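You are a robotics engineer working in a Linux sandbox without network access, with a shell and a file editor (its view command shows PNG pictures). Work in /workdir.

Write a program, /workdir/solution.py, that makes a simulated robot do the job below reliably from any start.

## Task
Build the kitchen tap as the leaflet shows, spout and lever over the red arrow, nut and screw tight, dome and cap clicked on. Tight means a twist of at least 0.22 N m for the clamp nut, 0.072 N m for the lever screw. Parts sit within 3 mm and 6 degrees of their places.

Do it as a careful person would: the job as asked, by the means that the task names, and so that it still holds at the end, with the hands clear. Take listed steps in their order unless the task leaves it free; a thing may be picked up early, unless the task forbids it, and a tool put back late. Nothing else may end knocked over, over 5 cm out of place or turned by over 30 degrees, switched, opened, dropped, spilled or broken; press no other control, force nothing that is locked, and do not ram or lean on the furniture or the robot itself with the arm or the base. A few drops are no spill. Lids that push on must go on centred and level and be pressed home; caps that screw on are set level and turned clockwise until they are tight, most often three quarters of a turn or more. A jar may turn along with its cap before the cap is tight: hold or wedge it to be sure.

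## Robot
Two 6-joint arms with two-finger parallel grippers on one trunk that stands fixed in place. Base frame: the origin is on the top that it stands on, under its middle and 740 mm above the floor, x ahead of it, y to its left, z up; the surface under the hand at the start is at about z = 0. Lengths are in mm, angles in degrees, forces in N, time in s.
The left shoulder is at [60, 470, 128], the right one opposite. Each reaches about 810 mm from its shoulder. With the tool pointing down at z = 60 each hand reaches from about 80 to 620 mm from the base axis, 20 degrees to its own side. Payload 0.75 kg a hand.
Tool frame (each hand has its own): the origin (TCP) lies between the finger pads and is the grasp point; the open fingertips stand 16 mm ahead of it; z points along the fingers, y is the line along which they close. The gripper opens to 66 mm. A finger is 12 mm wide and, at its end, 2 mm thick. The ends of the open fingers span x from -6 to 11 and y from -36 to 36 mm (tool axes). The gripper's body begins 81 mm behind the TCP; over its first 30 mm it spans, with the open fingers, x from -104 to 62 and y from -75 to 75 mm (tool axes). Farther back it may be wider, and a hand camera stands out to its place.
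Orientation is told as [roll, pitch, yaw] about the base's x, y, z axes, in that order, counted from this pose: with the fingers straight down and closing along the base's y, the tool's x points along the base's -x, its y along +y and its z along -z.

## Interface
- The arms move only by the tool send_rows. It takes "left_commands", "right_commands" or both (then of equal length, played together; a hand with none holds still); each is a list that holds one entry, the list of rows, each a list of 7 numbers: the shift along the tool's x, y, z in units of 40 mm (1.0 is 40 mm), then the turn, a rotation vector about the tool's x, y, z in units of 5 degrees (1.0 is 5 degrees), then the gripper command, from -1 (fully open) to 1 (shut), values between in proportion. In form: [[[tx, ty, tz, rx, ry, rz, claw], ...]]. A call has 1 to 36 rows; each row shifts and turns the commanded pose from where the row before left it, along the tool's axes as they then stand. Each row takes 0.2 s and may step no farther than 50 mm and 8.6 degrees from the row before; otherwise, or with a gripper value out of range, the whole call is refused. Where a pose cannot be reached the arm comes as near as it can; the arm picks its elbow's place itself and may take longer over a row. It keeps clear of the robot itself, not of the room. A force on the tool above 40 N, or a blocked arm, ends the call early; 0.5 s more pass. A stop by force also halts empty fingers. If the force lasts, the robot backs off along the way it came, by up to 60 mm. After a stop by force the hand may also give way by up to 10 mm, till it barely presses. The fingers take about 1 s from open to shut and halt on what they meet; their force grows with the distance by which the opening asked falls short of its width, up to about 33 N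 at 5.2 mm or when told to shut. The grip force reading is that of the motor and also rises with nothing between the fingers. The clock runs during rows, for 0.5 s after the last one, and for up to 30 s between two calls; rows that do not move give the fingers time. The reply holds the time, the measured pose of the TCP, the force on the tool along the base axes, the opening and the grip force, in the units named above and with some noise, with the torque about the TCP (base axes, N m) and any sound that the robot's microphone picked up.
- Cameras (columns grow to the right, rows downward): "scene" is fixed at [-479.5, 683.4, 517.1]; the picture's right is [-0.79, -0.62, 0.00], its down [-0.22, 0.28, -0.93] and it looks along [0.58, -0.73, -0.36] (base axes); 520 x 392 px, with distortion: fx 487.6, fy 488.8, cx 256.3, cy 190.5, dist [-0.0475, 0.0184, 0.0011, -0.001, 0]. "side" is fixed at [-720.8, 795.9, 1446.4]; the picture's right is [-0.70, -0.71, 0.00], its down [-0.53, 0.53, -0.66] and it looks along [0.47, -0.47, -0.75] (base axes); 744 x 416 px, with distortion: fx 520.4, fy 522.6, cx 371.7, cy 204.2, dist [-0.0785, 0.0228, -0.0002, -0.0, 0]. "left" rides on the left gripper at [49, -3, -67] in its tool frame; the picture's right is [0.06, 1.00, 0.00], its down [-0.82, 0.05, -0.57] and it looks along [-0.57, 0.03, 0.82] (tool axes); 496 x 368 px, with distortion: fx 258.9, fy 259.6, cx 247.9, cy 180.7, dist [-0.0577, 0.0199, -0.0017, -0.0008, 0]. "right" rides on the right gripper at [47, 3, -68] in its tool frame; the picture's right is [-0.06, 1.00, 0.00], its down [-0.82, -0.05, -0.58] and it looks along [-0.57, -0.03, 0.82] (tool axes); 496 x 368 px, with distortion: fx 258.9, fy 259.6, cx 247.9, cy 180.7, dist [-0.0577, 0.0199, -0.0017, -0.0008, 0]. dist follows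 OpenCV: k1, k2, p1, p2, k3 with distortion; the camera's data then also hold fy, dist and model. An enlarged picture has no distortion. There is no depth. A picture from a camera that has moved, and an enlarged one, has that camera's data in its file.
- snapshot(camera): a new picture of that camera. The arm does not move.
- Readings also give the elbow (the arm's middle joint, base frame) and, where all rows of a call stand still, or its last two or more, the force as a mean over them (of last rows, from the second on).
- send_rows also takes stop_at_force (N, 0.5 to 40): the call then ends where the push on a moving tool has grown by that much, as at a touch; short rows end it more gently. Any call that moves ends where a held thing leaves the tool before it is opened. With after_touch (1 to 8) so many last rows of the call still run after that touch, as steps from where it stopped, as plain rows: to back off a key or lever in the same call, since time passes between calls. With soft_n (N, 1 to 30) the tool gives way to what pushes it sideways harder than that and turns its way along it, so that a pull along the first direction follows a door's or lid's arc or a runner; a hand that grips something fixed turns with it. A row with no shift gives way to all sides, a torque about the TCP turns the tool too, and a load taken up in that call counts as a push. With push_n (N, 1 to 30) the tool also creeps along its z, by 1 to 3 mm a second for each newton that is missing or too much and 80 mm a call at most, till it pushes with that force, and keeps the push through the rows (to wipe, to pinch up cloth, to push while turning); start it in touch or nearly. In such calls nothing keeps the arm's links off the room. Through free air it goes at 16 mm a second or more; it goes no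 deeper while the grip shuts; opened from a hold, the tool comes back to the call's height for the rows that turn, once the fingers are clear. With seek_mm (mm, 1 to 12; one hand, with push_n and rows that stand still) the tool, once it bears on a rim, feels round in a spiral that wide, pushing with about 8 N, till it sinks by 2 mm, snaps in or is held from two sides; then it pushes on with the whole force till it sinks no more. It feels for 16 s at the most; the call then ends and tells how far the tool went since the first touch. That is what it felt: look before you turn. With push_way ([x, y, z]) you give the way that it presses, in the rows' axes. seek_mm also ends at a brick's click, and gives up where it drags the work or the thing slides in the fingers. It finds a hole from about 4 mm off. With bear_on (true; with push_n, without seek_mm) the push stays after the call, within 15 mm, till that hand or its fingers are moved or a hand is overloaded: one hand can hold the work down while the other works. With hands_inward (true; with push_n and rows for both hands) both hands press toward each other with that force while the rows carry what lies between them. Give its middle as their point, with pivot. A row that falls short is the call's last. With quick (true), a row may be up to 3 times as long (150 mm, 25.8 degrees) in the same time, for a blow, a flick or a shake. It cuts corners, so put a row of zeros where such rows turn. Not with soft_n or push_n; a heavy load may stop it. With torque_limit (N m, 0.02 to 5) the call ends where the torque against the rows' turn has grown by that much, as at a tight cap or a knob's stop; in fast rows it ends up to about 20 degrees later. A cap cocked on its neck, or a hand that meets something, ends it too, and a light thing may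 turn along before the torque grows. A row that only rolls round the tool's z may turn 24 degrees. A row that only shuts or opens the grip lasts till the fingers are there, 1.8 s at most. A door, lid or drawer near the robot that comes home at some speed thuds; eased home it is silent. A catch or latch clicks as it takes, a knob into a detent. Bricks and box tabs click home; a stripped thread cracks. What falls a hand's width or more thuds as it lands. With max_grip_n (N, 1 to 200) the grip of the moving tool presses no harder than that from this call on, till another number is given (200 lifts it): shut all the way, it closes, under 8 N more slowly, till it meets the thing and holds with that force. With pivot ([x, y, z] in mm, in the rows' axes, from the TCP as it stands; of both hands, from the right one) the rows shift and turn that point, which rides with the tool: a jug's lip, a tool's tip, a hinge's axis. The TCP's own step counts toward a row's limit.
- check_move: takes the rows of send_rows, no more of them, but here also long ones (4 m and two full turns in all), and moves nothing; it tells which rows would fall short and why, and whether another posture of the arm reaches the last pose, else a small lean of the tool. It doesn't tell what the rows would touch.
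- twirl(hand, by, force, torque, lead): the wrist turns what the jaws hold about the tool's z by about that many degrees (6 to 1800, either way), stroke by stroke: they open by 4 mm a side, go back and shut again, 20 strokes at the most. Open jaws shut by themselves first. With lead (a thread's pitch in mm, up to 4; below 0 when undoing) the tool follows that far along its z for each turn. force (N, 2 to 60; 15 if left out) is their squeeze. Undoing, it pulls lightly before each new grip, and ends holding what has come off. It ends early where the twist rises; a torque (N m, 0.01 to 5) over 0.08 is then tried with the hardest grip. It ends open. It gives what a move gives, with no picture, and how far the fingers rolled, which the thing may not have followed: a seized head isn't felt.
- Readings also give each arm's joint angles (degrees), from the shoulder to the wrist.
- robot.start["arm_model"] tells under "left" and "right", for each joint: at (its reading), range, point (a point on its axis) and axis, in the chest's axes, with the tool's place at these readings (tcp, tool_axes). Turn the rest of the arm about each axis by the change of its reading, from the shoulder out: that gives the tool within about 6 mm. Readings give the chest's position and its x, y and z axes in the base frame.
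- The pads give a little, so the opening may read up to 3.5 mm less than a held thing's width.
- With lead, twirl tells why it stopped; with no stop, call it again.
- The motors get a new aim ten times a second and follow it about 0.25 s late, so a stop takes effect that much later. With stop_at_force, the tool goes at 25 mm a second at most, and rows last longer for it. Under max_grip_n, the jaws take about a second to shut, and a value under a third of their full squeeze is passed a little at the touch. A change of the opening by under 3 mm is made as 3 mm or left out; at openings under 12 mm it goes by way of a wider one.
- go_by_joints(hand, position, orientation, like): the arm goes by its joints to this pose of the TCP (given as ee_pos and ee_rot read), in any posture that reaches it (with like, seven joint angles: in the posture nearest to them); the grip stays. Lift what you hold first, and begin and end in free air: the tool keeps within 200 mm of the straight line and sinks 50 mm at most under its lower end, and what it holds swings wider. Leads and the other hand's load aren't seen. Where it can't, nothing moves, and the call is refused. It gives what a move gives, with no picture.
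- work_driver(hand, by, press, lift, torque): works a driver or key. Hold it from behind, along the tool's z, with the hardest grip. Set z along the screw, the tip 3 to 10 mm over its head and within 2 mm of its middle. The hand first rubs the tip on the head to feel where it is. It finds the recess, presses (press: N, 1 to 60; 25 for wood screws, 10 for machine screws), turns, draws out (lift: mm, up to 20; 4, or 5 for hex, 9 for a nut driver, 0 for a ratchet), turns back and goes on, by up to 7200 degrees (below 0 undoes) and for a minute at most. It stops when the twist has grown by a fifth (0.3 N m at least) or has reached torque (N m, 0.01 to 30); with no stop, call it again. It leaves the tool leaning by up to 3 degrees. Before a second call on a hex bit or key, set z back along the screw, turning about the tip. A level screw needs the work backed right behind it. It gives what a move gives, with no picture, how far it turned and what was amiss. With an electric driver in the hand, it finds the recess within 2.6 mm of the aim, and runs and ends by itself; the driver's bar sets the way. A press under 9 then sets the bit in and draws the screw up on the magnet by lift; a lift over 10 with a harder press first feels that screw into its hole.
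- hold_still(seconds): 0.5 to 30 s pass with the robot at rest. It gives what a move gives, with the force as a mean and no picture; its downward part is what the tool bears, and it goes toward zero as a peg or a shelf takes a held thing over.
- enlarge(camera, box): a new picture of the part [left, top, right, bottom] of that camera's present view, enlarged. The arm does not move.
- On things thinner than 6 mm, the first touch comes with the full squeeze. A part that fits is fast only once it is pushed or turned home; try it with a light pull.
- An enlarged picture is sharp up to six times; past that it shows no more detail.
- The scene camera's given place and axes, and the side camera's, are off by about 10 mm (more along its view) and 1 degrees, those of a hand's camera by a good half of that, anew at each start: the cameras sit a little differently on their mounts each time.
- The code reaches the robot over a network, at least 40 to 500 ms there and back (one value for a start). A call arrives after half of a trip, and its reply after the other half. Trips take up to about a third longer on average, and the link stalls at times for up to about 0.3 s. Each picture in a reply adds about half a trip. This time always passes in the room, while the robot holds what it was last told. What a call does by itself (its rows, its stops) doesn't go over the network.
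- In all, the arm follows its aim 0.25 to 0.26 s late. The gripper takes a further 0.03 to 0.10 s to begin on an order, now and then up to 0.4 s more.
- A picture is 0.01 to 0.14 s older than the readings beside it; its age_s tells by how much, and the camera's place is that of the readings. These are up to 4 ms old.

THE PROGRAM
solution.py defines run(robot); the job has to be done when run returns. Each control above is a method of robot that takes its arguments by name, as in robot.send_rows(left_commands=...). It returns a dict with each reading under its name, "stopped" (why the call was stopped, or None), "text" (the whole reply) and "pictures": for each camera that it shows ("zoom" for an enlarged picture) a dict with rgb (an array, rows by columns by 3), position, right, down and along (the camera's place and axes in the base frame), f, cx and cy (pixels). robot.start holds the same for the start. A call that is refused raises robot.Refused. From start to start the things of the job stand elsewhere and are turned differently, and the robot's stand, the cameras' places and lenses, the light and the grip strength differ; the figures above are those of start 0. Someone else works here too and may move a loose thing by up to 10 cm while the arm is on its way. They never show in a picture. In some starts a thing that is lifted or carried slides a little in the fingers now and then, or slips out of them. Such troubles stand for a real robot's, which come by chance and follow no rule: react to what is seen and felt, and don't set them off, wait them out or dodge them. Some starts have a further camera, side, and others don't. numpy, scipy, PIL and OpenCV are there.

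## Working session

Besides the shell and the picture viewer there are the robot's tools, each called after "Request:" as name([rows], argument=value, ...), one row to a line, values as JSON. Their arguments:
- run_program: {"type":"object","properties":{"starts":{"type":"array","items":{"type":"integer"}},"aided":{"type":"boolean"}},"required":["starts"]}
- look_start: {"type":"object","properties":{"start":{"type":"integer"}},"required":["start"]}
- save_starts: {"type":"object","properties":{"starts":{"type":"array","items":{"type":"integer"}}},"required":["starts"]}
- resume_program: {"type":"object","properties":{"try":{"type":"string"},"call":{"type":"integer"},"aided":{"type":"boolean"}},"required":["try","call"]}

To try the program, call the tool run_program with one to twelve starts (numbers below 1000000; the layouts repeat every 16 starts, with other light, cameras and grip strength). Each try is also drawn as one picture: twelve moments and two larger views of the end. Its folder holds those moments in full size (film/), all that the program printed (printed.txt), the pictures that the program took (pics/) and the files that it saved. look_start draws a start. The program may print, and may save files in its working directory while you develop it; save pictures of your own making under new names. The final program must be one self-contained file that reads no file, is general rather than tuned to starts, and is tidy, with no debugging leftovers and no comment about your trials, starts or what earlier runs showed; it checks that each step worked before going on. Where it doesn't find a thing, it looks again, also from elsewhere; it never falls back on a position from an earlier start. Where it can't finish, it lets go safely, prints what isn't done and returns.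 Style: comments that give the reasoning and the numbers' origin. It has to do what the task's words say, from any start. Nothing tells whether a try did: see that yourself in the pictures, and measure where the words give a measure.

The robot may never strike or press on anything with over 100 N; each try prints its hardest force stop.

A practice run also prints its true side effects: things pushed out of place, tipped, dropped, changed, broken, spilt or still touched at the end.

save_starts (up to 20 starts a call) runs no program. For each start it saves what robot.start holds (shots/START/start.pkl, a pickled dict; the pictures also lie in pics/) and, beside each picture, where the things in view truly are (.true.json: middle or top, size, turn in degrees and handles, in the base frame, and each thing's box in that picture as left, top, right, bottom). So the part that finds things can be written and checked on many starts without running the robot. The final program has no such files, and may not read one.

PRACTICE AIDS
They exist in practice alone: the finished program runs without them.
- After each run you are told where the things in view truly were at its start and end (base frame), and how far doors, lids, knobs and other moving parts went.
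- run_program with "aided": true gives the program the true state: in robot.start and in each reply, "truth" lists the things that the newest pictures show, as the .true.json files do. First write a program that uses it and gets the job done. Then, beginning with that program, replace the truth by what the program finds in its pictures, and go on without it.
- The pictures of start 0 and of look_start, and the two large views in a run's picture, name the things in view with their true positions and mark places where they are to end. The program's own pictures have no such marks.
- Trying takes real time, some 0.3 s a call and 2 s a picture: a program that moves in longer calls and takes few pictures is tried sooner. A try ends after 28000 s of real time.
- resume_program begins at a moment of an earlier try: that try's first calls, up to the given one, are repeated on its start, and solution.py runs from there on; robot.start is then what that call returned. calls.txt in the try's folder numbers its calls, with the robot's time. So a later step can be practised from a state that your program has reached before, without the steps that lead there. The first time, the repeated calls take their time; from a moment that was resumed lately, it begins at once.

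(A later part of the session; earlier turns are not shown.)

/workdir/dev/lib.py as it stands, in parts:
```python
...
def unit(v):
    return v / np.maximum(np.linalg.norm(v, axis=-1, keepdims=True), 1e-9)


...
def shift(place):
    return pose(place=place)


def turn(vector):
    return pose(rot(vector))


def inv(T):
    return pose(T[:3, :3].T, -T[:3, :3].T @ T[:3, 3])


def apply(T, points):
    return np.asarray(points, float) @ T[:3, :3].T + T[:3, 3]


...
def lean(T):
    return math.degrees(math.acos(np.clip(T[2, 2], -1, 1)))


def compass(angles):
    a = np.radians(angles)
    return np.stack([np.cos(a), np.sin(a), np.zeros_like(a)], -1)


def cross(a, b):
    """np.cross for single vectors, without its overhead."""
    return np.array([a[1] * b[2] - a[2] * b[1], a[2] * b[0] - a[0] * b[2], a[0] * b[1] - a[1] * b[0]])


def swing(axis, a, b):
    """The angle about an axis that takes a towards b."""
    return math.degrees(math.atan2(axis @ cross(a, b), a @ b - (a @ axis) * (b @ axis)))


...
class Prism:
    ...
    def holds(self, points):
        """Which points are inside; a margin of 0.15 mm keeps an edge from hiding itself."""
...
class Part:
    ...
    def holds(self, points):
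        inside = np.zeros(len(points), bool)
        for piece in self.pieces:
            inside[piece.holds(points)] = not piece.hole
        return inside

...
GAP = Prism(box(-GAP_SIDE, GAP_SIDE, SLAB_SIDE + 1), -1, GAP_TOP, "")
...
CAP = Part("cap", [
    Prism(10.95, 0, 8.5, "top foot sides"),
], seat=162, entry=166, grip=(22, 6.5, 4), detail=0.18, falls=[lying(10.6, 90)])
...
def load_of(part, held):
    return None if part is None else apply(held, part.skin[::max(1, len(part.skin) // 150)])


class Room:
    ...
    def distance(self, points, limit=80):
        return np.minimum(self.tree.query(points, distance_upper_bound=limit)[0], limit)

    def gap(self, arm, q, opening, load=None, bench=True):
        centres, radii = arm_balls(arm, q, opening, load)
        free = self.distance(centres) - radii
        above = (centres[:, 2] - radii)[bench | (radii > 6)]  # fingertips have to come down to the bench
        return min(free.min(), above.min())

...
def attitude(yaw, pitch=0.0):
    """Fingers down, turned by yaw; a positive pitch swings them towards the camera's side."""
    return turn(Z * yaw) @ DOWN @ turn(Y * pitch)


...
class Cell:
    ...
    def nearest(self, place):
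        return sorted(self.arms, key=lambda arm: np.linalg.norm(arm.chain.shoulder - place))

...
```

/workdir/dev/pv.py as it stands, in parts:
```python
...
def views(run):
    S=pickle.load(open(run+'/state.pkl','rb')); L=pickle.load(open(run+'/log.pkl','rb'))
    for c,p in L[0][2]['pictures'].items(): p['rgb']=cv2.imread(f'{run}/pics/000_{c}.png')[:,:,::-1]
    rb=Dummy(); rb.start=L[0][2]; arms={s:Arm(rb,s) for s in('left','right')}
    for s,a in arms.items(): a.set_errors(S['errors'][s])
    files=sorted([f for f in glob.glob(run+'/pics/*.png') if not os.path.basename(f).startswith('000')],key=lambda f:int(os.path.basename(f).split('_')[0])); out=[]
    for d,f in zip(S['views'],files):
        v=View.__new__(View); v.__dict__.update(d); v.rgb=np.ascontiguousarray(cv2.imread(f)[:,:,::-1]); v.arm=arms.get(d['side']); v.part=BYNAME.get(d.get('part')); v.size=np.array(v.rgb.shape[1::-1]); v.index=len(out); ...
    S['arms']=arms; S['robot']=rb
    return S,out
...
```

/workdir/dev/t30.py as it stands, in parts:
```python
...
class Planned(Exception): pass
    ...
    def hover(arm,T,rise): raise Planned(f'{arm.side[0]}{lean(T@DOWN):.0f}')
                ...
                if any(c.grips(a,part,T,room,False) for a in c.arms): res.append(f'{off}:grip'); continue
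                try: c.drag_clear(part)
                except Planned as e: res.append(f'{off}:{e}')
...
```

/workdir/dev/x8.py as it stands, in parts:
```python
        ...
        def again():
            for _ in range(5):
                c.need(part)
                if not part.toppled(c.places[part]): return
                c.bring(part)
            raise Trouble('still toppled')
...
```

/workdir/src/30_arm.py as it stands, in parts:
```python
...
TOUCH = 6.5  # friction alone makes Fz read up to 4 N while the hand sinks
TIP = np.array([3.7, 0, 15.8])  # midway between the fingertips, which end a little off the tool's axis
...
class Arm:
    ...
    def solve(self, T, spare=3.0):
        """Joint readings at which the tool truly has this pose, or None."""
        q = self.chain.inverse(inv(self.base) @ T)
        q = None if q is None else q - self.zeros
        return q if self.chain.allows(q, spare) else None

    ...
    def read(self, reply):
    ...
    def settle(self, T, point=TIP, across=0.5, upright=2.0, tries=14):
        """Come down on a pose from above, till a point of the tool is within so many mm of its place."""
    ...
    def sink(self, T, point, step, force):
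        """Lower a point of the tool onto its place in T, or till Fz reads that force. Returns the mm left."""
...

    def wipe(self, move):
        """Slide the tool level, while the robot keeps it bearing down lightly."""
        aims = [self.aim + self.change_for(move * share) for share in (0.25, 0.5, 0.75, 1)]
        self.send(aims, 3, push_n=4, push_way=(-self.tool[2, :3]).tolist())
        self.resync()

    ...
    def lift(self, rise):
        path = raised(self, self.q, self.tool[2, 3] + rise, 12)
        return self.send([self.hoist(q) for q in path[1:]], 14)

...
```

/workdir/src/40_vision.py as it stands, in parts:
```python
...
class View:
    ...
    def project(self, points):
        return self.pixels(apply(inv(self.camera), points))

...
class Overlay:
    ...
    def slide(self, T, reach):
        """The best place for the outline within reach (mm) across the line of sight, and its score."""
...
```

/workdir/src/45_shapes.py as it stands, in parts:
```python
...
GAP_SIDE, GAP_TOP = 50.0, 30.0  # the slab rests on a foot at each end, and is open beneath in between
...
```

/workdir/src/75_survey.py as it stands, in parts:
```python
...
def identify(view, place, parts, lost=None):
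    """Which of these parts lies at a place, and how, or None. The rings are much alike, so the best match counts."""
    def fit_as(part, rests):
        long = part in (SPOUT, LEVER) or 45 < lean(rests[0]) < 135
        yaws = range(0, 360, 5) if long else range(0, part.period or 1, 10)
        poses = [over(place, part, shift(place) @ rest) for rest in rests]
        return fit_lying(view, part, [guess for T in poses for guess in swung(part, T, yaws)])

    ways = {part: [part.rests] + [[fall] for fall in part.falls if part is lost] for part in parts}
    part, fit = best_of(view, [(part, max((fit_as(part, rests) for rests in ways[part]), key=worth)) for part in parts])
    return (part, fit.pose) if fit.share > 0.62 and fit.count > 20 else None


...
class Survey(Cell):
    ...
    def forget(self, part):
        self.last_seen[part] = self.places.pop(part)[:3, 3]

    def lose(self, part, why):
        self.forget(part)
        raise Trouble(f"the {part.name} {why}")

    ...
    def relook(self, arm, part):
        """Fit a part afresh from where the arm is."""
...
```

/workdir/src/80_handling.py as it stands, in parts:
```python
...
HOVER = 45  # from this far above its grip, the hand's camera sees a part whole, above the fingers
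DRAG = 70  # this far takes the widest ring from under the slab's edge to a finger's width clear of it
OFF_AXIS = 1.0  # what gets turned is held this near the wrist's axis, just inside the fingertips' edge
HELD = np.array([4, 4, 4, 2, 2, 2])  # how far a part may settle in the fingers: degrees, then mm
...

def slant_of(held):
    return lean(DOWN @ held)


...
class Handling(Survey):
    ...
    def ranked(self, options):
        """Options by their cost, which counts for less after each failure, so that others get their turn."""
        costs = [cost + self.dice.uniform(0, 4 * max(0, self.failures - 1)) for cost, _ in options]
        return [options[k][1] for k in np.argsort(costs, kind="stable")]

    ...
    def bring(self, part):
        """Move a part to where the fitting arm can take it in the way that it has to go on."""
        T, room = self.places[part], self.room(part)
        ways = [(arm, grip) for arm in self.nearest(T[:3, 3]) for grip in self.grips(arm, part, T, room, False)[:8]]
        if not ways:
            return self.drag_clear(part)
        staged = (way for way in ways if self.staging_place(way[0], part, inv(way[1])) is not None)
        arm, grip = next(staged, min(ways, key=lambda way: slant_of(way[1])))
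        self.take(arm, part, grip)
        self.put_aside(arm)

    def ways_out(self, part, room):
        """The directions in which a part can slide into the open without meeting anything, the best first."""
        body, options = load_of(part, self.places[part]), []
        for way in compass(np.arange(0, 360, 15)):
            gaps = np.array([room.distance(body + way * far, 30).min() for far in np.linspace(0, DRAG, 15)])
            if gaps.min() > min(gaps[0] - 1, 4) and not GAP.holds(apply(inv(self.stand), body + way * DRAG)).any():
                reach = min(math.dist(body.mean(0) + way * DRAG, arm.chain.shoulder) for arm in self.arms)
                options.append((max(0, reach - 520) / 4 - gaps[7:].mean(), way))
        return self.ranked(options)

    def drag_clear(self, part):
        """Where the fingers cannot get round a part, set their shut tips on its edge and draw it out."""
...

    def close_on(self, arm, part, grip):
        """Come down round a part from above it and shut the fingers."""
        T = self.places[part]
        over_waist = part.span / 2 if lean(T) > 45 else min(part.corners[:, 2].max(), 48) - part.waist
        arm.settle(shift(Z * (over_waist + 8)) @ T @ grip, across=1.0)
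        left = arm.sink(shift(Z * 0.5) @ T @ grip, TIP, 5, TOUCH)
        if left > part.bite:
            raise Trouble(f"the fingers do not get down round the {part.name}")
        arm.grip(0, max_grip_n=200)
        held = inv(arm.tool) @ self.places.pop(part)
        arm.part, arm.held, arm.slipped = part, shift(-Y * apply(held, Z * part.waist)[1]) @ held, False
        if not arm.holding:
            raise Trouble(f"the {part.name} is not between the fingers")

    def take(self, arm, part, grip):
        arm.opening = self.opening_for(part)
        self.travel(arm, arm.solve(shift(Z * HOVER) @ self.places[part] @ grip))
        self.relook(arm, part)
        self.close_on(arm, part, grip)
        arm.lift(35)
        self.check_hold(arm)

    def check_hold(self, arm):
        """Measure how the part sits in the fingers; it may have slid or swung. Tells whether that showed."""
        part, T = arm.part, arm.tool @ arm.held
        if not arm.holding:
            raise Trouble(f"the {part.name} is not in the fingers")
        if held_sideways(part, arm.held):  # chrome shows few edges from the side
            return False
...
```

```bash
cd /workdir && export OMP_NUM_THREADS=1
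sed -i 's/v.index=len(out); v.file=f;/v.index=len(out); v.file=f; v.screens=[];/' dev/pv.py && python3 - <<'E'
import re
def sub(f,a,b):
    s=open('src/'+f).read(); assert s.count(a)==1,(f,a,s.count(a)); open('src/'+f,'w').write(s.replace(a,b))
s=open('src/80_handling.py').read()
i,j=s.index('    def ways_out('),s.index('    def close_on(')
s=s[:i]+'''    def under_slab(self, points):
        return GAP.holds(apply(inv(self.stand), points)).any()

    def ways_out(self, part, room):
        """Level moves that slide a part into the open without its meeting anything, the best first."""
        body, options = load_of(part, self.places[part]), []
        for move in np.vstack([far * compass(np.arange(0, 360, 15)) for far in SLIDES]):
            gaps = np.array([room.distance(body + move * share, 30).min() for share in np.linspace(0, 1, 15)])
            if gaps.min() > min(gaps[0] - 1.5, 4) and not self.under_slab(body + move):
                reach = min(math.dist(body.mean(0) + move, arm.chain.shoulder) for arm in self.arms)
                options.append((max(0, reach - 520) / 4 + np.linalg.norm(move) / 20 - gaps[7:].mean(), move))
        return self.ranked(options)

    def can_slide(self, arm, T, move, opening, room):
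        """Whether the hand has room to come down to T, slide along and rise again."""
        path = (arm.solve(shift(step) @ T, 5) for step in (Z, Z * 20, Z * HOVER, move / 2, move, move + Z * HOVER))
        return all(q is not None and abs(q[3]) < 80 and room.gap(arm, q, opening, bench=False) > 1 for q in path)

    def rake_out(self, part):
        """Where the fingers cannot get round a part, slide it out with their shut tips."""
        room = self.room(part)
        for hooked, move in itertools.product((True, False), self.ways_out(part, room)):
            for T in rakes_for(part, self.places[part], unit(move), hooked):
                for arm in (arm for arm in self.nearest(T[:3, 3]) if self.can_slide(arm, T, move, 0, room)):
                    self.forget(part)  # it has to be seen afresh, however far it comes along
                    arm.opening = 0
                    self.hover(arm, T, HOVER)
                    arm.settle(shift(Z * 14) @ T, across=0.8)
                    arm.sink(T, TIP, 2, TOUCH)
                    arm.slide(move)
                    return arm.lift(HOVER)
        self.lose(part, "lies where neither hand can take it")

'''+s[j:]
open('src/80_handling.py','w').write(s)
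sub('80_handling.py','return self.drag_clear(part)','return self.rake_out(part)')
sub('80_handling.py','''DRAG = 70  # this far takes the widest ring from under the slab's edge to a finger's width clear of it
''','''SLIDES = (40, 70, 100)  # lengths that free a part from the slab: a ring straight out, a small part past its end
''')
sub('80_handling.py','''def slant_of(held):
''','''def rakes_for(part, T, way, hooked):
    """Poses from which the shut fingers slide a part at T that way: with their tips in its bore, or behind it."""
    skin, bore = apply(T, part.skin), part.pieces[-1]
    middle, radius = skin.mean(0) * [1, 1, 0], np.linalg.norm(bore.corners[0])
    if hooked and not (bore.hole and radius > 10 and lean(T) < 20):
        return
    behind = middle + way * (((skin - middle) @ way).min() - 7)
    tips = apply(T, Z * (bore.high - 5)) + way * (radius - 6) if hooked else behind
    for slant, pitch, yaw in itertools.product((0, 15, 30) if hooked else (0, -15), (0, 24, -24, 36, -36), (90, -90)):
        corner = Z * 5 * math.sin(math.radians(abs(pitch)))  # the tips are 10 mm wide
        yield shift(tips + corner) @ turn(cross(Z, way) * slant) @ attitude(swing(Z, X, way) + yaw, pitch) @ shift(-TIP)


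def slant_of(held):
''')
sub('80_handling.py','''        self.relook(arm, part)
        self.close_on(arm, part, grip)
        arm.lift(35)
''','''        self.relook(arm, part)
        T, way_out = self.places[part], None
        if self.under_slab(apply(T, part.skin)):  # lifted from there, it would be stripped from the fingers
            room = self.room(part)
            moves = (move for move in self.ways_out(part, room) if self.can_slide(arm, T @ grip, move, part.span, room))
            way_out = next(moves, None)
        self.close_on(arm, part, grip)
        if way_out is not None:
            arm.slide(way_out)
        arm.lift(35)
''')
sub('30_arm.py','''    def wipe(self, move):
        """Slide the tool level, while the robot keeps it bearing down lightly."""
''','''    def slide(self, move):
        """Move the tool along the bench, while the robot keeps it bearing down lightly."""
''')
sub('75_survey.py','''    return (part, fit.pose) if fit.share > 0.62 and fit.count > 20 else None
''','''    least = 0.62 if part is not CAP else 0.78 if place[2] > GAP_TOP else 0.68  # the slab's dark spots look like the cap
    return (part, fit.pose) if fit.share > least and fit.count > 20 else None
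''')
E
sed -i 's/c.drag_clear(part)/c.rake_out(part)/' dev/t30.py; python3 build.py; timeout 570 python3 dev/t30.py 041_start143 > /tmp/a.txt & timeout 570 python3 dev/t30.py 041_start139 > /tmp/b.txt; wait; cat /tmp/a.txt /tmp/b.txt
```

```text
041_start143 [275.  11.   0.]
  base ring near 25:grip 15:grip 8:r28 0:l30 -8:r30 -14:NO(1s) -20:NO(1s)
  base ring far 25:grip 15:grip 8:grip 0:r36 -8:l30 -14:NO(1s) -20:NO(1s)
  base ring arrow 29.0:grip
  base ring back 29.0:grip
  slip ring near 25:grip 15:grip 8:grip 0:r30 -8:r30 -14:NO(1s) -20:NO(1s)
  slip ring far 25:grip 15:grip 8:grip 0:l30 -8:l30 -14:NO(1s) -20:NO(1s)
  slip ring arrow 27.0:l46
  slip ring back 27.0:grip
  clamp nut near 25:grip 15:r28 8:r28 0:l38 -8:NO(1s) -14:NO(1s) -20:NO(1s)
  clamp nut far 25:grip 15:grip 8:l30 0:l38 -8:NO(1s) -14:NO(1s) -20:NO(1s)
  clamp nut arrow 25.5:NO(2s)
  clamp nut back 25.5:grip
  dome near 25:grip 15:l24 8:l15 0:l30 -8:NO(1s) -14:NO(1s) -20:NO(1s)
  dome far 25:grip 15:l0 8:grip 0:l30 -8:NO(1s) -14:NO(1s) -20:NO(1s)
  dome arrow 29.0:NO(2s)
  dome back 29.0:grip
  cap near 25:grip 15:r36 8:NO(1s) 0:NO(1s) -8:NO(1s) -14:NO(1s) -20:NO(1s)
  cap far 25:grip 15:grip 8:grip 0:NO(1s) -8:NO(1s) -14:NO(1s) -20:NO(1s)
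  cap arrow 13.0:NO(1s)
  cap back 13.0:grip
  screw near 25:r36 15:r36 8:r36 0:NO(1s) -8:NO(1s) -14:NO(1s) -20:NO(1s)
  screw far 25:l28 15:r36 8:r28 0:NO(1s) -8:NO(1s) -14:NO(1s) -20:NO(1s)
  screw arrow 6.3:NO(1s)
  screw back 6.3:grip
041_start139 [234.  61.   0.]
  base ring near 25:grip 15:grip 8:r15 0:l38 -8:l38 -14:NO(1s) -20:NO(1s)
  base ring far 25:grip 15:grip 8:grip 0:NO(1s) -8:l30 -14:NO(1s) -20:NO(1s)
  base ring arrow 29.0:grip
  base ring back 29.0:grip
  slip ring near 25:grip 15:grip 8:grip 0:l38 -8:l38 -14:NO(1s) -20:NO(1s)
  slip ring far 25:grip 15:grip 8:grip 0:NO(1s) -8:l30 -14:NO(1s) -20:NO(1s)
  slip ring arrow 27.0:l46
  slip ring back 27.0:grip
  clamp nut near 25:grip 15:r15 8:l28 0:l38 -8:NO(2s) -14:NO(1s) -20:NO(1s)
  clamp nut far 25:grip 15:grip 8:NO(0s) 0:l39 -8:NO(1s) -14:NO(1s) -20:NO(1s)
  clamp nut arrow 25.5:NO(2s)
  clamp nut back 25.5:grip
  dome near 25:grip 15:r15 8:l38 0:l38 -8:NO(1s) -14:NO(1s) -20:NO(1s)
  dome far 25:grip 15:grip 8:grip 0:l28 -8:NO(1s) -14:NO(1s) -20:NO(1s)
  dome arrow 29.0:NO(2s)
  dome back 29.0:grip
  cap near 25:grip 15:grip 8:NO(1s) 0:NO(1s) -8:NO(1s) -14:NO(1s) -20:NO(1s)
  cap far 25:grip 15:grip 8:grip 0:NO(1s) -8:NO(1s) -14:NO(1s) -20:NO(1s)
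  cap arrow 13.0:NO(1s)
  cap back 13.0:grip
  screw near 25:l24 15:l36 8:l36 0:NO(1s) -8:NO(1s) -14:NO(1s) -20:NO(1s)
  screw far 25:r36 15:l36 8:l24 0:NO(0s) -8:NO(0s) -14:NO(0s) -20:NO(0s)
  screw arrow 6.3:NO(1s)
  screw back 6.3:grip
```

```bash
cd /workdir && export OMP_NUM_THREADS=1 && cat > dev/t31.py <<'E'
from pv import *
S,vs=views('runs/047_start209'); st=S['stand']; ims=[]
for i in (264,265):
    v=vs[i]; im=cv2.resize(v.rgb[:,:,::-1],None,fx=2,fy=2,interpolation=cv2.INTER_CUBIC)
    def line(a,b,c): p=(v.project(apply(st,np.array([a,b],float)))*2+.5).round().astype(int); cv2.line(im,tuple(p[0]),tuple(p[1]),c,1,cv2.LINE_AA)
    line((-50,55,30),(50,55,30),(0,0,255))
    for s in(1,-1): line((50*s,55,0),(50*s,55,30),(0,0,255)); line((75*s,55,0),(75*s,55,50),(0,255,0))
    line((-75,55,0),(75,55,0),(0,255,0)); ims.append(im)
cv2.imwrite('v/a.png',np.hstack(ims))
E
python3 dev/t31.py
```

```text
(no output)
```

View /workdir/v/a.png

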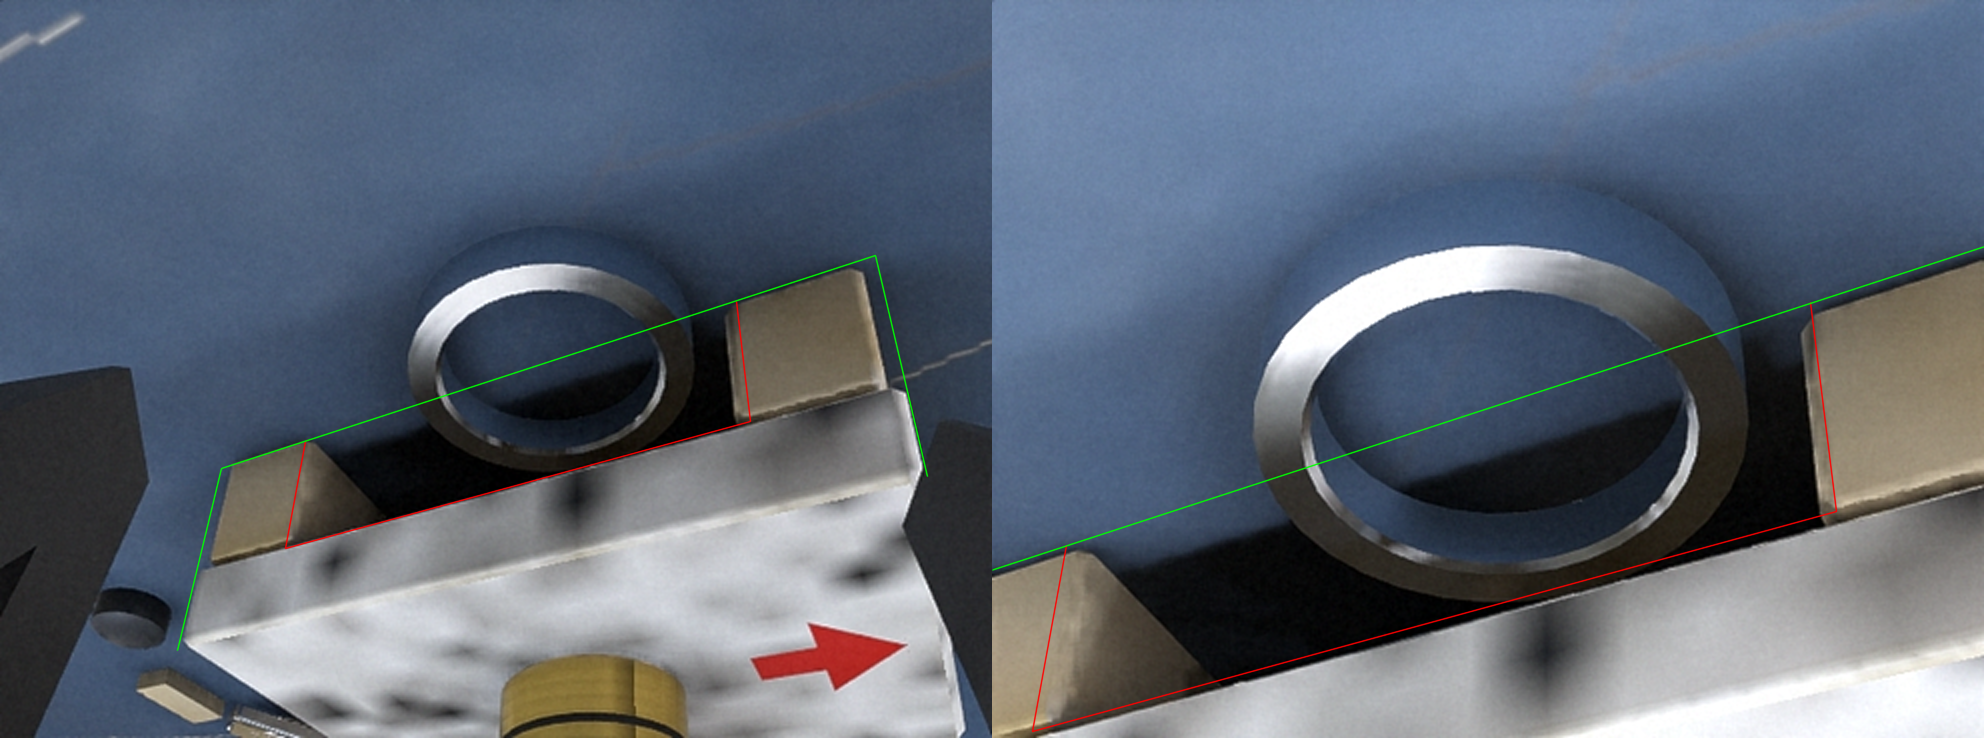

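```bash
cd /workdir && ls src dev && wc -l src/*.py && grep -n "GAP" src/*.py && cat dev/x12.py
```

```text
dev:
aid.py
aims.py
aq.py
base0.py
clean_v1.py.txt
clean_v2.py.txt
cr.py
dbg.py
dims.py
ds.py
e1.py
e2.py
e3.py
e4.py
e5.py
ed.py
feas.py
jq.py
jt.py
lib.py
mkres.py
o.sh
off.py
ol.py
plot.py
pv.py
res.py
s.sh
sh.py
slips.py
smoke.py
src_v2
st1.py
st2.py
st3.py
sv.py
t.sh
t1.py
t10.py
t11.py
t12.py
t13.py
t14.py
t15.py
t16.py
t17.py
t18.py
t19.py
t2.py
t20.py
t21.py
t22.py
t23.py
t24.py
t25.py
t26.py
t27.py
t28.py
t29.py
t3.py
t30.py
t31.py
t4.py
t5.py
t6.py
t7.py
t8.py
t9.py
tr.py
tw.py
tw2.py
tw3.py
tw4.py
x1.py
x10.py
x11.py
x12.py
x2.py
x3.py
x4.py
x5.py
x6.py
x7.py
x8.py
x9.py

src:
00_head.py
10_geometry.py
20_chain.py
30_arm.py
40_vision.py
45_shapes.py
46_parts.py
50_calib.py
60_room.py
70_cell.py
72_bench.py
75_survey.py
80_handling.py
90_job.py
    25 src/00_head.py
    89 src/10_geometry.py
    65 src/20_chain.py
   281 src/30_arm.py
   221 src/40_vision.py
    66 src/45_shapes.py
   214 src/46_parts.py
   118 src/50_calib.py
   100 src/60_room.py
   149 src/70_cell.py
   148 src/72_bench.py
   301 src/75_survey.py
   292 src/80_handling.py
   373 src/90_job.py
  2442 total
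src/45_shapes.py:7:GAP_SIDE, GAP_TOP = 50.0, 30.0  # the slab rests on a foot at each end, and is open beneath in between
src/46_parts.py:127:GAP = Prism(box(-GAP_SIDE, GAP_SIDE, SLAB_SIDE + 1), -1, GAP_TOP, "")
src/70_cell.py:57:            slab = SLAB.skin()[~GAP.holds(SLAB.skin())]
src/75_survey.py:141:    least = 0.62 if part is not CAP else 0.78 if place[2] > GAP_TOP else 0.68  # the slab's dark spots look like the cap
src/75_survey.py:241:        plate = np.maximum(SLAB.hull, [-np.inf, -np.inf, GAP_TOP])
src/75_survey.py:242:        return [apply(self.stand, plate)] * bool(apply(T, part.corners)[:, 2].max() < GAP_TOP)
src/80_handling.py:171:        return GAP.holds(apply(inv(self.stand), points)).any()
# test: push one part under the slab, then let the program get it back
trace(Job, 'drag_clear', 'peer_under'); trace(Arm, 'wipe')
CASES = {0: (SLIP_RING, 1, 0), 1: (BASE_RING, 1, 10), 2: (NUT, 1, 5), 3: (SLIP_RING, -1, 12), 4: (DOME, 1, 5), 5: (CAP, 1, -8), 6: (SLIP_RING, 1, 14), 7: (BASE_RING, -1, -2)}
def main(robot):
    c = Job(robot)
    c.persist(c.get_bearings, tries=2); c.persist(c.survey, tries=3)
    c.persist(c.calibrate, c.other(c.fitter), (190, 230), (0, 15, 30), 3)
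    c.persist(c.calibrate, c.fitter, (170, 200), (-30, -12, 6, 24), 6)
    x = round(D.truth['leaflet']['centre'][0]), round(D.truth['leaflet']['centre'][1])
    k = min(range(8), key=lambda k: math.dist(x, [(508, 70), (651, 108), (625, 129), (606, 102), (611, 69), (638, 114), (616, 127), (588, 155)][k]))
    part, side, depth = CASES[k]
    def plant():
        c.need(part); T = c.places[part]; room = c.room(part)
        for s in (side, -side):
            out = c.stand[:3, 1] * s
            for along in (0, 15, -15):
                spot = apply(c.stand, Y * s * (SLAB_SIDE + 40) + X * along)
                if c.room(part).distance(spot + out * 5 + Z * 8) < part.span / 2 + 6: continue
                for arm in c.nearest(T[:3, 3]):
                    for g in c.grips(arm, part, T, room, False)[:6]:
                        for goal in c.ways_to(arm, part, inv(g), shift(spot) @ part.rests[0], HOVER, 0, room)[:1]:
                            c.take(arm, part, g); c.set_down(arm, goal); c.forget(part); c.need(part); return out
        raise Trouble('cannot plant')
    out = c.persist(plant, tries=4)
    skin = apply(c.places[part], part.skin); room = c.room(part)
    edge = skin[skin @ (out + Z) > (skin @ (out + Z)).max() - 0.5].mean(0) - out * 2.5
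    far = (c.places[part][:3, 3] - c.stand[:3, 3]) @ out - SLAB_SIDE + depth
    for slant, arm, yaw in itertools.product((15, 30, 22), c.nearest(edge), swing(Z, X, out) + np.array([90, -90])):
        T = shift(edge) @ turn(cross(Z, out) * slant) @ attitude(yaw) @ shift(-TIP)
        path = [arm.solve(shift(m) @ T, 6) for m in (Z * HOVER, Z, -out * far)]
        if all(q is not None and abs(q[3]) < 80 and room.gap(arm, q, 0, bench=False) > 1 for q in path):
            arm.opening = 0; c.hover(arm, T, HOVER); arm.settle(shift(Z * 8) @ T, across=0.8); arm.sink(shift(-4 * Z) @ T, TIP, 2, TOUCH)
            arm.wipe(-out * far); arm.lift(HOVER); break
    else: log('cannot push')
    c.forget(part); log('=== PLANTED', part.name, f'#{D.calls}', r1(c.stand[:3, 3]))
    c.try_to(c.fetch, part, tries=3)
    print(part.name, 'held' if c.fitter.holding else 'NOT held', c.setbacks, c.faults)
```

```bash
cd /workdir && diff -ru dev/src_v2 src | head -700; cat build.py
```

```text
diff -ru dev/src_v2/30_arm.py src/30_arm.py
--- dev/src_v2/30_arm.py	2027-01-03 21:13:33.933121143 +0000
+++ src/30_arm.py	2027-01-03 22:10:57.410188508 +0000
@@ -27,7 +27,7 @@
         self.told_mount = inv(self.chain.tool) @ camera_pose(self.lens)
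         self.set_errors(np.zeros(len(ERROR_SPREAD)))
         self.heard, self.slipped = "", False
-        self.stops = []  # knocks and slips, for the report
+        self.knocks = []
         self.read(robot.start)
         self.aim, self.slack = self.q.copy(), True  # slack: the shoulder may be anywhere in its play
         self.opening = FULL_OPENING
@@ -112,12 +112,12 @@
         for first in range(0, len(rows), 36):
             reply = self.robot.send_rows(**{self.side + "_commands": [rows[first:first + 36]]}, **options)
             self.read(reply)
-            why = reply["stopped"] or ("out of reach" if "out of reach" in reply["text"] else None)
+            why = (reply["stopped"] or "out of reach" * ("out of reach" in reply["text"])).split(";")[0]
             if why:
                 self.aim = self.q.copy()  # the robot does the same
                 self.slipped |= "left the tool" in why
-                if "torque" not in why:  # a thread that gets tight is meant to end the call
-                    self.stops.append(why.split(";")[0])
+                if not any(harmless in why for harmless in ("left the tool", "torque", "out of reach")):
+                    self.knocks.append(why)
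                 return why
         self.aim = aim
         if (np.abs(aim - self.q) > GIVE).any():  # near a joint's end, or near itself, the robot drops rows without a word
@@ -137,6 +137,8 @@
     def follow(self, path):
         """Go through these joint angles, in free air."""
         why = self.send([self.hoist(q) for q in path], 28 if self.part else 40)
+        if why and self.part and self.slipped:
+            raise Trouble(f"the {self.part.name} slipped out of the fingers")
         if why:
             raise Trouble(f"the {self.side} arm was stopped on its way: {why}")
 
@@ -214,6 +216,12 @@
             if self.send([self.aim + torques * [0, 0.12, 0.25, 0, 0, 0]], 4):
                 break
 
+    def slide(self, move):
+        """Move the tool along the bench, while the robot keeps it bearing down lightly."""
+        aims = [self.aim + self.change_for(move * share) for share in (0.25, 0.5, 0.75, 1)]
+        self.send(aims, 3, push_n=4, push_way=(-self.tool[2, :3]).tolist())
+        self.resync()
+
     def relax(self):
         """Stop pushing; otherwise the hand would plunge as the fingers open."""
         self.send([self.q - 0.6 * SHOULDER], 6)
diff -ru dev/src_v2/40_vision.py src/40_vision.py
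--- dev/src_v2/40_vision.py	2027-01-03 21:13:33.933303053 +0000
+++ src/40_vision.py	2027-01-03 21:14:49.139314535 +0000
@@ -22,6 +22,7 @@
         self.rgb = np.ascontiguousarray(picture["rgb"])
         self.f, self.centre = picture["f"], np.array([picture["cx"], picture["cy"]])
         self.size = np.array(self.rgb.shape[1::-1])
+        self.screens = []  # solids that stand between the camera and what is sought
 
     @property
     def camera(self):
@@ -68,8 +69,8 @@
         return mask
 
     def fingers(self, sought=None):
-        """The pixels hidden by the fingers, and by what they hold unless that is the part sought."""
-        solids = finger_solids(self.width)
+        """The pixels hidden by the fingers, by screens, and by what is held unless that is the part sought."""
+        solids = finger_solids(self.width) + [apply(inv(self.arm.tool_at(self.q)), solid) for solid in self.screens]
         if self.part and self.part is not sought:
             solids += [apply(self.held, solid) for solid in self.part.solids]
         mask = self.mask_of([apply(inv(self.arm.mount), solid) for solid in solids])
diff -ru dev/src_v2/45_shapes.py src/45_shapes.py
--- dev/src_v2/45_shapes.py	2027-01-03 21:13:33.933337423 +0000
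+++ src/45_shapes.py	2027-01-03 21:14:49.139389995 +0000
@@ -4,6 +4,7 @@
 
 # The stand's frame lies on the bench under the tap body, with x along the red arrow.
 SLAB_TOP, SLAB_BACK, SLAB_FRONT, SLAB_SIDE, SLAB_BEVEL = 50.0, -74.5, 75.5, 55.0, 2.5
+GAP_SIDE, GAP_TOP = 50.0, 30.0  # the slab rests on a foot at each end, and is open beneath in between
 BODY_RADIUS, BODY_TOP = 20.5, 124.0
 ARROW = np.c_[[67.1, 50.9, 50.9, 37.5, 37.5, 50.9, 50.9], [0, 16, 5.3, 5.3, -5.3, -5.3, -16], [SLAB_TOP] * 7]
 
diff -ru dev/src_v2/46_parts.py src/46_parts.py
--- dev/src_v2/46_parts.py	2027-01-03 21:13:33.933369593 +0000
+++ src/46_parts.py	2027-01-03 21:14:49.139516865 +0000
@@ -124,6 +124,7 @@
 
 BODY = Prism(BODY_RADIUS, SLAB_TOP, BODY_TOP, "")
 SLAB = Prism(box(SLAB_BACK, SLAB_FRONT, SLAB_SIDE), 0, SLAB_TOP, "")
+GAP = Prism(box(-GAP_SIDE, GAP_SIDE, SLAB_SIDE + 1), -1, GAP_TOP, "")
 BASE_RING = Part("base ring", [
     Prism(28.0, 0, 10, "top"), Prism(22.6, 9.4, 10, "top", hole=True), Prism(21.45, 0, 9.15, "top", hole=True),
 ], seat=50, entry=124, grip=(54, 7, 4.5))
diff -ru dev/src_v2/70_cell.py src/70_cell.py
--- dev/src_v2/70_cell.py	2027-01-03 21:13:33.933460994 +0000
+++ src/70_cell.py	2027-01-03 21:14:49.139676965 +0000
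@@ -54,7 +54,8 @@
                  for yaw in ((0, -3, 3) if part is SPOUT else (0,))]  # the spout swivels as the work goes on
         cloud = np.vstack([self.body] + [self.clutter] * clutter + skins)
         if self.calibration:  # the slab is sunk a little, so that fingertips can come down on it
-            cloud = np.vstack([cloud, apply(self.stand, np.vstack([SLAB.skin() - 3 * Z, BODY.skin()]))])
+            slab = SLAB.skin()[~GAP.holds(SLAB.skin())]
+            cloud = np.vstack([cloud, apply(self.stand, np.vstack([slab - 3 * Z, BODY.skin()]))])
         if at_tap:
             cloud = cloud[np.linalg.norm(cloud[:, :2] - self.stand[:2, 3], axis=1) > np.where(cloud[:, 2] > 52, 31, 60)]
         return Room(cloud)
@@ -84,13 +85,14 @@
                 if room.gap(arm, q, FULL_OPENING, load) > 25:
                     yield q
 
-    def face(self, target, distances, pitches):
-        """Take an arm to where it sees the target. Returns that arm, or None."""
+    def face(self, target, distances, pitches, side=None):
+        """Take an arm to where it sees the target, from any side or about this one. Returns that arm, or None."""
         for arm in self.nearest(target):
             for q in self.clear_viewpoints(arm, target, distances, pitches):
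-                arm.opening = FULL_OPENING
-                self.travel(arm, q)
-                return arm
+                if side is None or unit(((arm.tool_at(q) @ arm.mount)[:3, 3] - target) * [1, 1, 0]) @ side > 0.85:
+                    arm.opening = FULL_OPENING
+                    self.travel(arm, q)
+                    return arm
         return None
 
     def tour(self, arm, target, distances, pitches, count):
diff -ru dev/src_v2/72_bench.py src/72_bench.py
--- dev/src_v2/72_bench.py	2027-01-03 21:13:33.933480444 +0000
+++ src/72_bench.py	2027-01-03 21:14:49.140168236 +0000
@@ -131,11 +131,11 @@
     return votes / sum(2 * np.pi * radius for radius, _ in rims)
 
 
-def likely_places(views, part, levels):
+def likely_places(views, part, levels, least=0.4):
     """Scores and places where the part may lie. True places mostly score over 0.65."""
     for level, rest in itertools.product(levels, part.rests):
         votes = likelihood(views, part, shift(Z * level) @ rest)
-        for at in np.argwhere((votes > 0.4) & (votes == cv2.dilate(votes, np.ones((21, 21))))):
+        for at in np.argwhere((votes > least) & (votes == cv2.dilate(votes, np.ones((21, 21))))):
             yield votes[tuple(at)], np.r_[BENCH_CORNER + at, level]
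 
 
diff -ru dev/src_v2/75_survey.py src/75_survey.py
--- dev/src_v2/75_survey.py	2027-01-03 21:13:33.933523734 +0000
+++ src/75_survey.py	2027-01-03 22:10:57.410488369 +0000
@@ -138,7 +138,8 @@
 
     ways = {part: [part.rests] + [[fall] for fall in part.falls if part is lost] for part in parts}
     part, fit = best_of(view, [(part, max((fit_as(part, rests) for rests in ways[part]), key=worth)) for part in parts])
-    return (part, fit.pose) if fit.share > 0.62 and fit.count > 20 else None
+    least = 0.62 if part is not CAP else 0.78 if place[2] > GAP_TOP else 0.68  # the slab's dark spots look like the cap
+    return (part, fit.pose) if fit.share > least and fit.count > 20 else None
 
 
 def extent(part):
@@ -193,9 +194,13 @@
                 return place
         return None
 
+    def loose(self, sought):
+        """The part that is sought, and those that could be taken for it."""
+        return [part for part in PARTS if part is sought or not (part is SCREW or self.on_tap(part))]
+
     def inspect(self, place, sought):
         """Look closely at a place, from several sides if need be, and note whichever part lies there."""
-        misses, loose = 0, [part for part in PARTS if part is sought or not (part is SCREW or self.on_tap(part))]
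+        misses, loose = 0, self.loose(sought)
         for slant in (0, -12, 10, -22, 20):
             distances = np.arange(170 + extent(sought), 420, 50)
             middle = place + Z * sought.mark.clip(0)
@@ -231,13 +236,36 @@
         if self.places.keys() - self.first_seen.keys() - {SCREW}:
             self.map_bench()
 
+    def screens(self, part, T):
+        """The slab, if a part at T is so low that it can get under it."""
+        plate = np.maximum(SLAB.hull, [-np.inf, -np.inf, GAP_TOP])
+        return [apply(self.stand, plate)] * bool(apply(T, part.corners)[:, 2].max() < GAP_TOP)
+
+    def peer_under(self, part, edge):
+        """Look at the foot of one edge of the slab from outside, since from above the slab hides it."""
+        middle, outward = apply(self.stand, edge), self.stand[:3, :3] @ unit(edge)
+        if not (arm := self.face(middle, (200, 240, 280), (-25, -15, -5, 5), outward)):
+            return
+        leads = sorted(likely_places([arm.look(middle, 75)], part, (0,), 0.25), key=lambda lead: -lead[0])
+        places = [place for _, place in leads if abs((place - middle) @ outward) < 35 and math.dist(place, middle) < 85]
+        for place in places[:3]:
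+            view = arm.look(place, extent(part))
+            view.screens = self.screens(part, part.rests[0])
+            found, T = identify(view, place, self.loose(part)) or (None, None)
+            if found is part and (T := with_heading(view, part, T)) is not None:
+                self.places[part] = T
+                return
+
     def locate(self, part):
-        """If a part is missing, look where it last was, then round the tap, then over all the bench."""
+        """If a part is missing, look where it last was, round the tap, over all the bench, and under the slab."""
         near, tap = self.last_seen.get(part, self.stand[:3, 3])[:2], self.stand[:2, 3]
         around, tried = 130 * compass(np.arange(45, 360, 90))[:, :2], []
         for spots in ([near], near + around, tap + around, LOOKOUTS, LOOKOUTS * [1, 1.3] + [-60, 0]):
             if part not in self.places:
                 self.search([part], self.scan(spots), tried, (0, SLAB_TOP))
+        for edge in (Y * SLAB_SIDE, -Y * SLAB_SIDE, X * SLAB_FRONT, X * SLAB_BACK):
+            if part not in self.places:
+                self.peer_under(part, edge)
         return part in self.places
 
     def survey(self):
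@@ -261,6 +289,7 @@
         """Fit a part afresh from where the arm is."""
         T = self.places[part]
         view = arm.look(apply(T, part.corners), 10)
+        view.screens = self.screens(part, T)
         yaws = (0, -5, 5, -10, 10, -15, 15) if part.period or part is SCREW else (0,)
         _, fit = best_of(view, [(part, fit_lying(view, part, swung(part, T, yaws)))])
         if fit.share < 0.5:
diff -ru dev/src_v2/80_handling.py src/80_handling.py
--- dev/src_v2/80_handling.py	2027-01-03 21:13:33.933564714 +0000
+++ src/80_handling.py	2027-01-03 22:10:57.410058798 +0000
@@ -3,6 +3,7 @@
 # ---------------------------------------------------------------- taking parts and putting them down
 
 HOVER = 45  # from this far above its grip, the hand's camera sees a part whole, above the fingers
+SLIDES = (40, 70, 100)  # lengths that free a part from the slab: a ring straight out, a small part past its end
 OFF_AXIS = 1.0  # what gets turned is held this near the wrist's axis, just inside the fingertips' edge
 HELD = np.array([4, 4, 4, 2, 2, 2])  # how far a part may settle in the fingers: degrees, then mm
 
@@ -39,6 +40,19 @@
     return [grip_on(part, yaw, pitch) for yaw, pitch in turns_for(part, T, to_fit)]
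 
 
+def rakes_for(part, T, way, hooked):
+    """Poses from which the shut fingers slide a part at T that way: with their tips in its bore, or behind it."""
+    skin, bore = apply(T, part.skin), part.pieces[-1]
+    middle, radius = skin.mean(0) * [1, 1, 0], np.linalg.norm(bore.corners[0])
+    if hooked and not (bore.hole and radius > 10 and lean(T) < 20):
+        return
+    behind = middle + way * (((skin - middle) @ way).min() - 7)
+    tips = apply(T, Z * (bore.high - 5)) + way * (radius - 6) if hooked else behind
+    for slant, pitch, yaw in itertools.product((0, 15, 30) if hooked else (0, -15), (0, 24, -24, 36, -36), (90, -90)):
+        corner = Z * 5 * math.sin(math.radians(abs(pitch)))  # the tips are 10 mm wide
+        yield shift(tips + corner) @ turn(cross(Z, way) * slant) @ attitude(swing(Z, X, way) + yaw, pitch) @ shift(-TIP)
+
+
 def slant_of(held):
     return lean(DOWN @ held)
 
@@ -147,12 +161,45 @@
         T, room = self.places[part], self.room(part)
         ways = [(arm, grip) for arm in self.nearest(T[:3, 3]) for grip in self.grips(arm, part, T, room, False)[:8]]
         if not ways:
-            self.lose(part, "lies where neither hand can take it")
+            return self.rake_out(part)
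         staged = (way for way in ways if self.staging_place(way[0], part, inv(way[1])) is not None)
         arm, grip = next(staged, min(ways, key=lambda way: slant_of(way[1])))
         self.take(arm, part, grip)
         self.put_aside(arm)
 
+    def under_slab(self, points):
+        return GAP.holds(apply(inv(self.stand), points)).any()
+
+    def ways_out(self, part, room):
+        """Level moves that slide a part into the open without its meeting anything, the best first."""
+        body, options = load_of(part, self.places[part]), []
+        for move in np.vstack([far * compass(np.arange(0, 360, 15)) for far in SLIDES]):
+            gaps = np.array([room.distance(body + move * share, 30).min() for share in np.linspace(0, 1, 15)])
+            if gaps.min() > min(gaps[0] - 1.5, 4) and not self.under_slab(body + move):
+                reach = min(math.dist(body.mean(0) + move, arm.chain.shoulder) for arm in self.arms)
+                options.append((max(0, reach - 520) / 4 + np.linalg.norm(move) / 20 - gaps[7:].mean(), move))
+        return self.ranked(options)
+
+    def can_slide(self, arm, T, move, opening, room):
+        """Whether the hand has room to come down to T, slide along and rise again."""
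+        path = (arm.solve(shift(step) @ T, 5) for step in (Z, Z * 20, Z * HOVER, move / 2, move, move + Z * HOVER))
+        return all(q is not None and abs(q[3]) < 80 and room.gap(arm, q, opening, bench=False) > 1 for q in path)
+
+    def rake_out(self, part):
+        """Where the fingers cannot get round a part, slide it out with their shut tips."""
+        room = self.room(part)
+        for hooked, move in itertools.product((True, False), self.ways_out(part, room)):
+            for T in rakes_for(part, self.places[part], unit(move), hooked):
+                for arm in (arm for arm in self.nearest(T[:3, 3]) if self.can_slide(arm, T, move, 0, room)):
+                    self.forget(part)  # it has to be seen afresh, however far it comes along
+                    arm.opening = 0
+                    self.hover(arm, T, HOVER)
+                    arm.settle(shift(Z * 14) @ T, across=0.8)
+                    arm.sink(T, TIP, 2, TOUCH)
+                    arm.slide(move)
+                    return arm.lift(HOVER)
+        self.lose(part, "lies where neither hand can take it")
+
     def close_on(self, arm, part, grip):
         """Come down round a part from above it and shut the fingers."""
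         T = self.places[part]
@@ -171,7 +218,14 @@
         arm.opening = self.opening_for(part)
         self.travel(arm, arm.solve(shift(Z * HOVER) @ self.places[part] @ grip))
         self.relook(arm, part)
+        T, way_out = self.places[part], None
+        if self.under_slab(apply(T, part.skin)):  # lifted from there, it would be stripped from the fingers
+            room = self.room(part)
+            moves = (move for move in self.ways_out(part, room) if self.can_slide(arm, T @ grip, move, part.span, room))
+            way_out = next(moves, None)
         self.close_on(arm, part, grip)
+        if way_out is not None:
+            arm.slide(way_out)
         arm.lift(35)
         self.check_hold(arm)
 
diff -ru dev/src_v2/90_job.py src/90_job.py
--- dev/src_v2/90_job.py	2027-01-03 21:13:33.933608984 +0000
+++ src/90_job.py	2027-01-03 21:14:49.139073935 +0000
@@ -156,6 +156,7 @@
             lost = arm.width < part.span - 3.5
             arm.grip(self.opening_for(part), max_grip_n=200)
             if lost:  # fingers that snap off the head can turn it back a little
+                self.setbacks.append(f"the fingers slid off the {part.name}")
                 pulls = pulls[:2]
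                 arm.lift(15)
             # The less the twist is over what is asked, the more pulls it takes to be sure of it.
@@ -367,6 +368,6 @@
     faults += [f"the {part.name} bore only {twist:.3f} N m before the fingers slipped"
                for part, twist in job.twists.items() if twist < THREADS[part].torque]
     borne = " and ".join(f"the {part.name} bore {twist:.3f} N m" for part, twist in job.twists.items())
-    if setbacks := job.setbacks + [stop for arm in job.arms for stop in arm.stops]:
-        print("On the way: " + "; ".join(setbacks))
+    if setbacks := collections.Counter(job.setbacks + [knock for arm in job.arms for knock in arm.knocks]):
+        print("On the way: " + "; ".join(f"{setback} ({count}x)" for setback, count in setbacks.items()))
     print("Not done: " + "; ".join(faults) if faults else f"The tap is built; {borne}.")
import sys,glob
src=''.join(open(f).read() for f in sorted(glob.glob('/workdir/src/*.py')))
open('/workdir/dev/lib.py','w').write(src)
open('/workdir/solution.py','w').write(src+''.join('\n'+open('/workdir/dev/'+f).read() for f in sys.argv[1:]))
```

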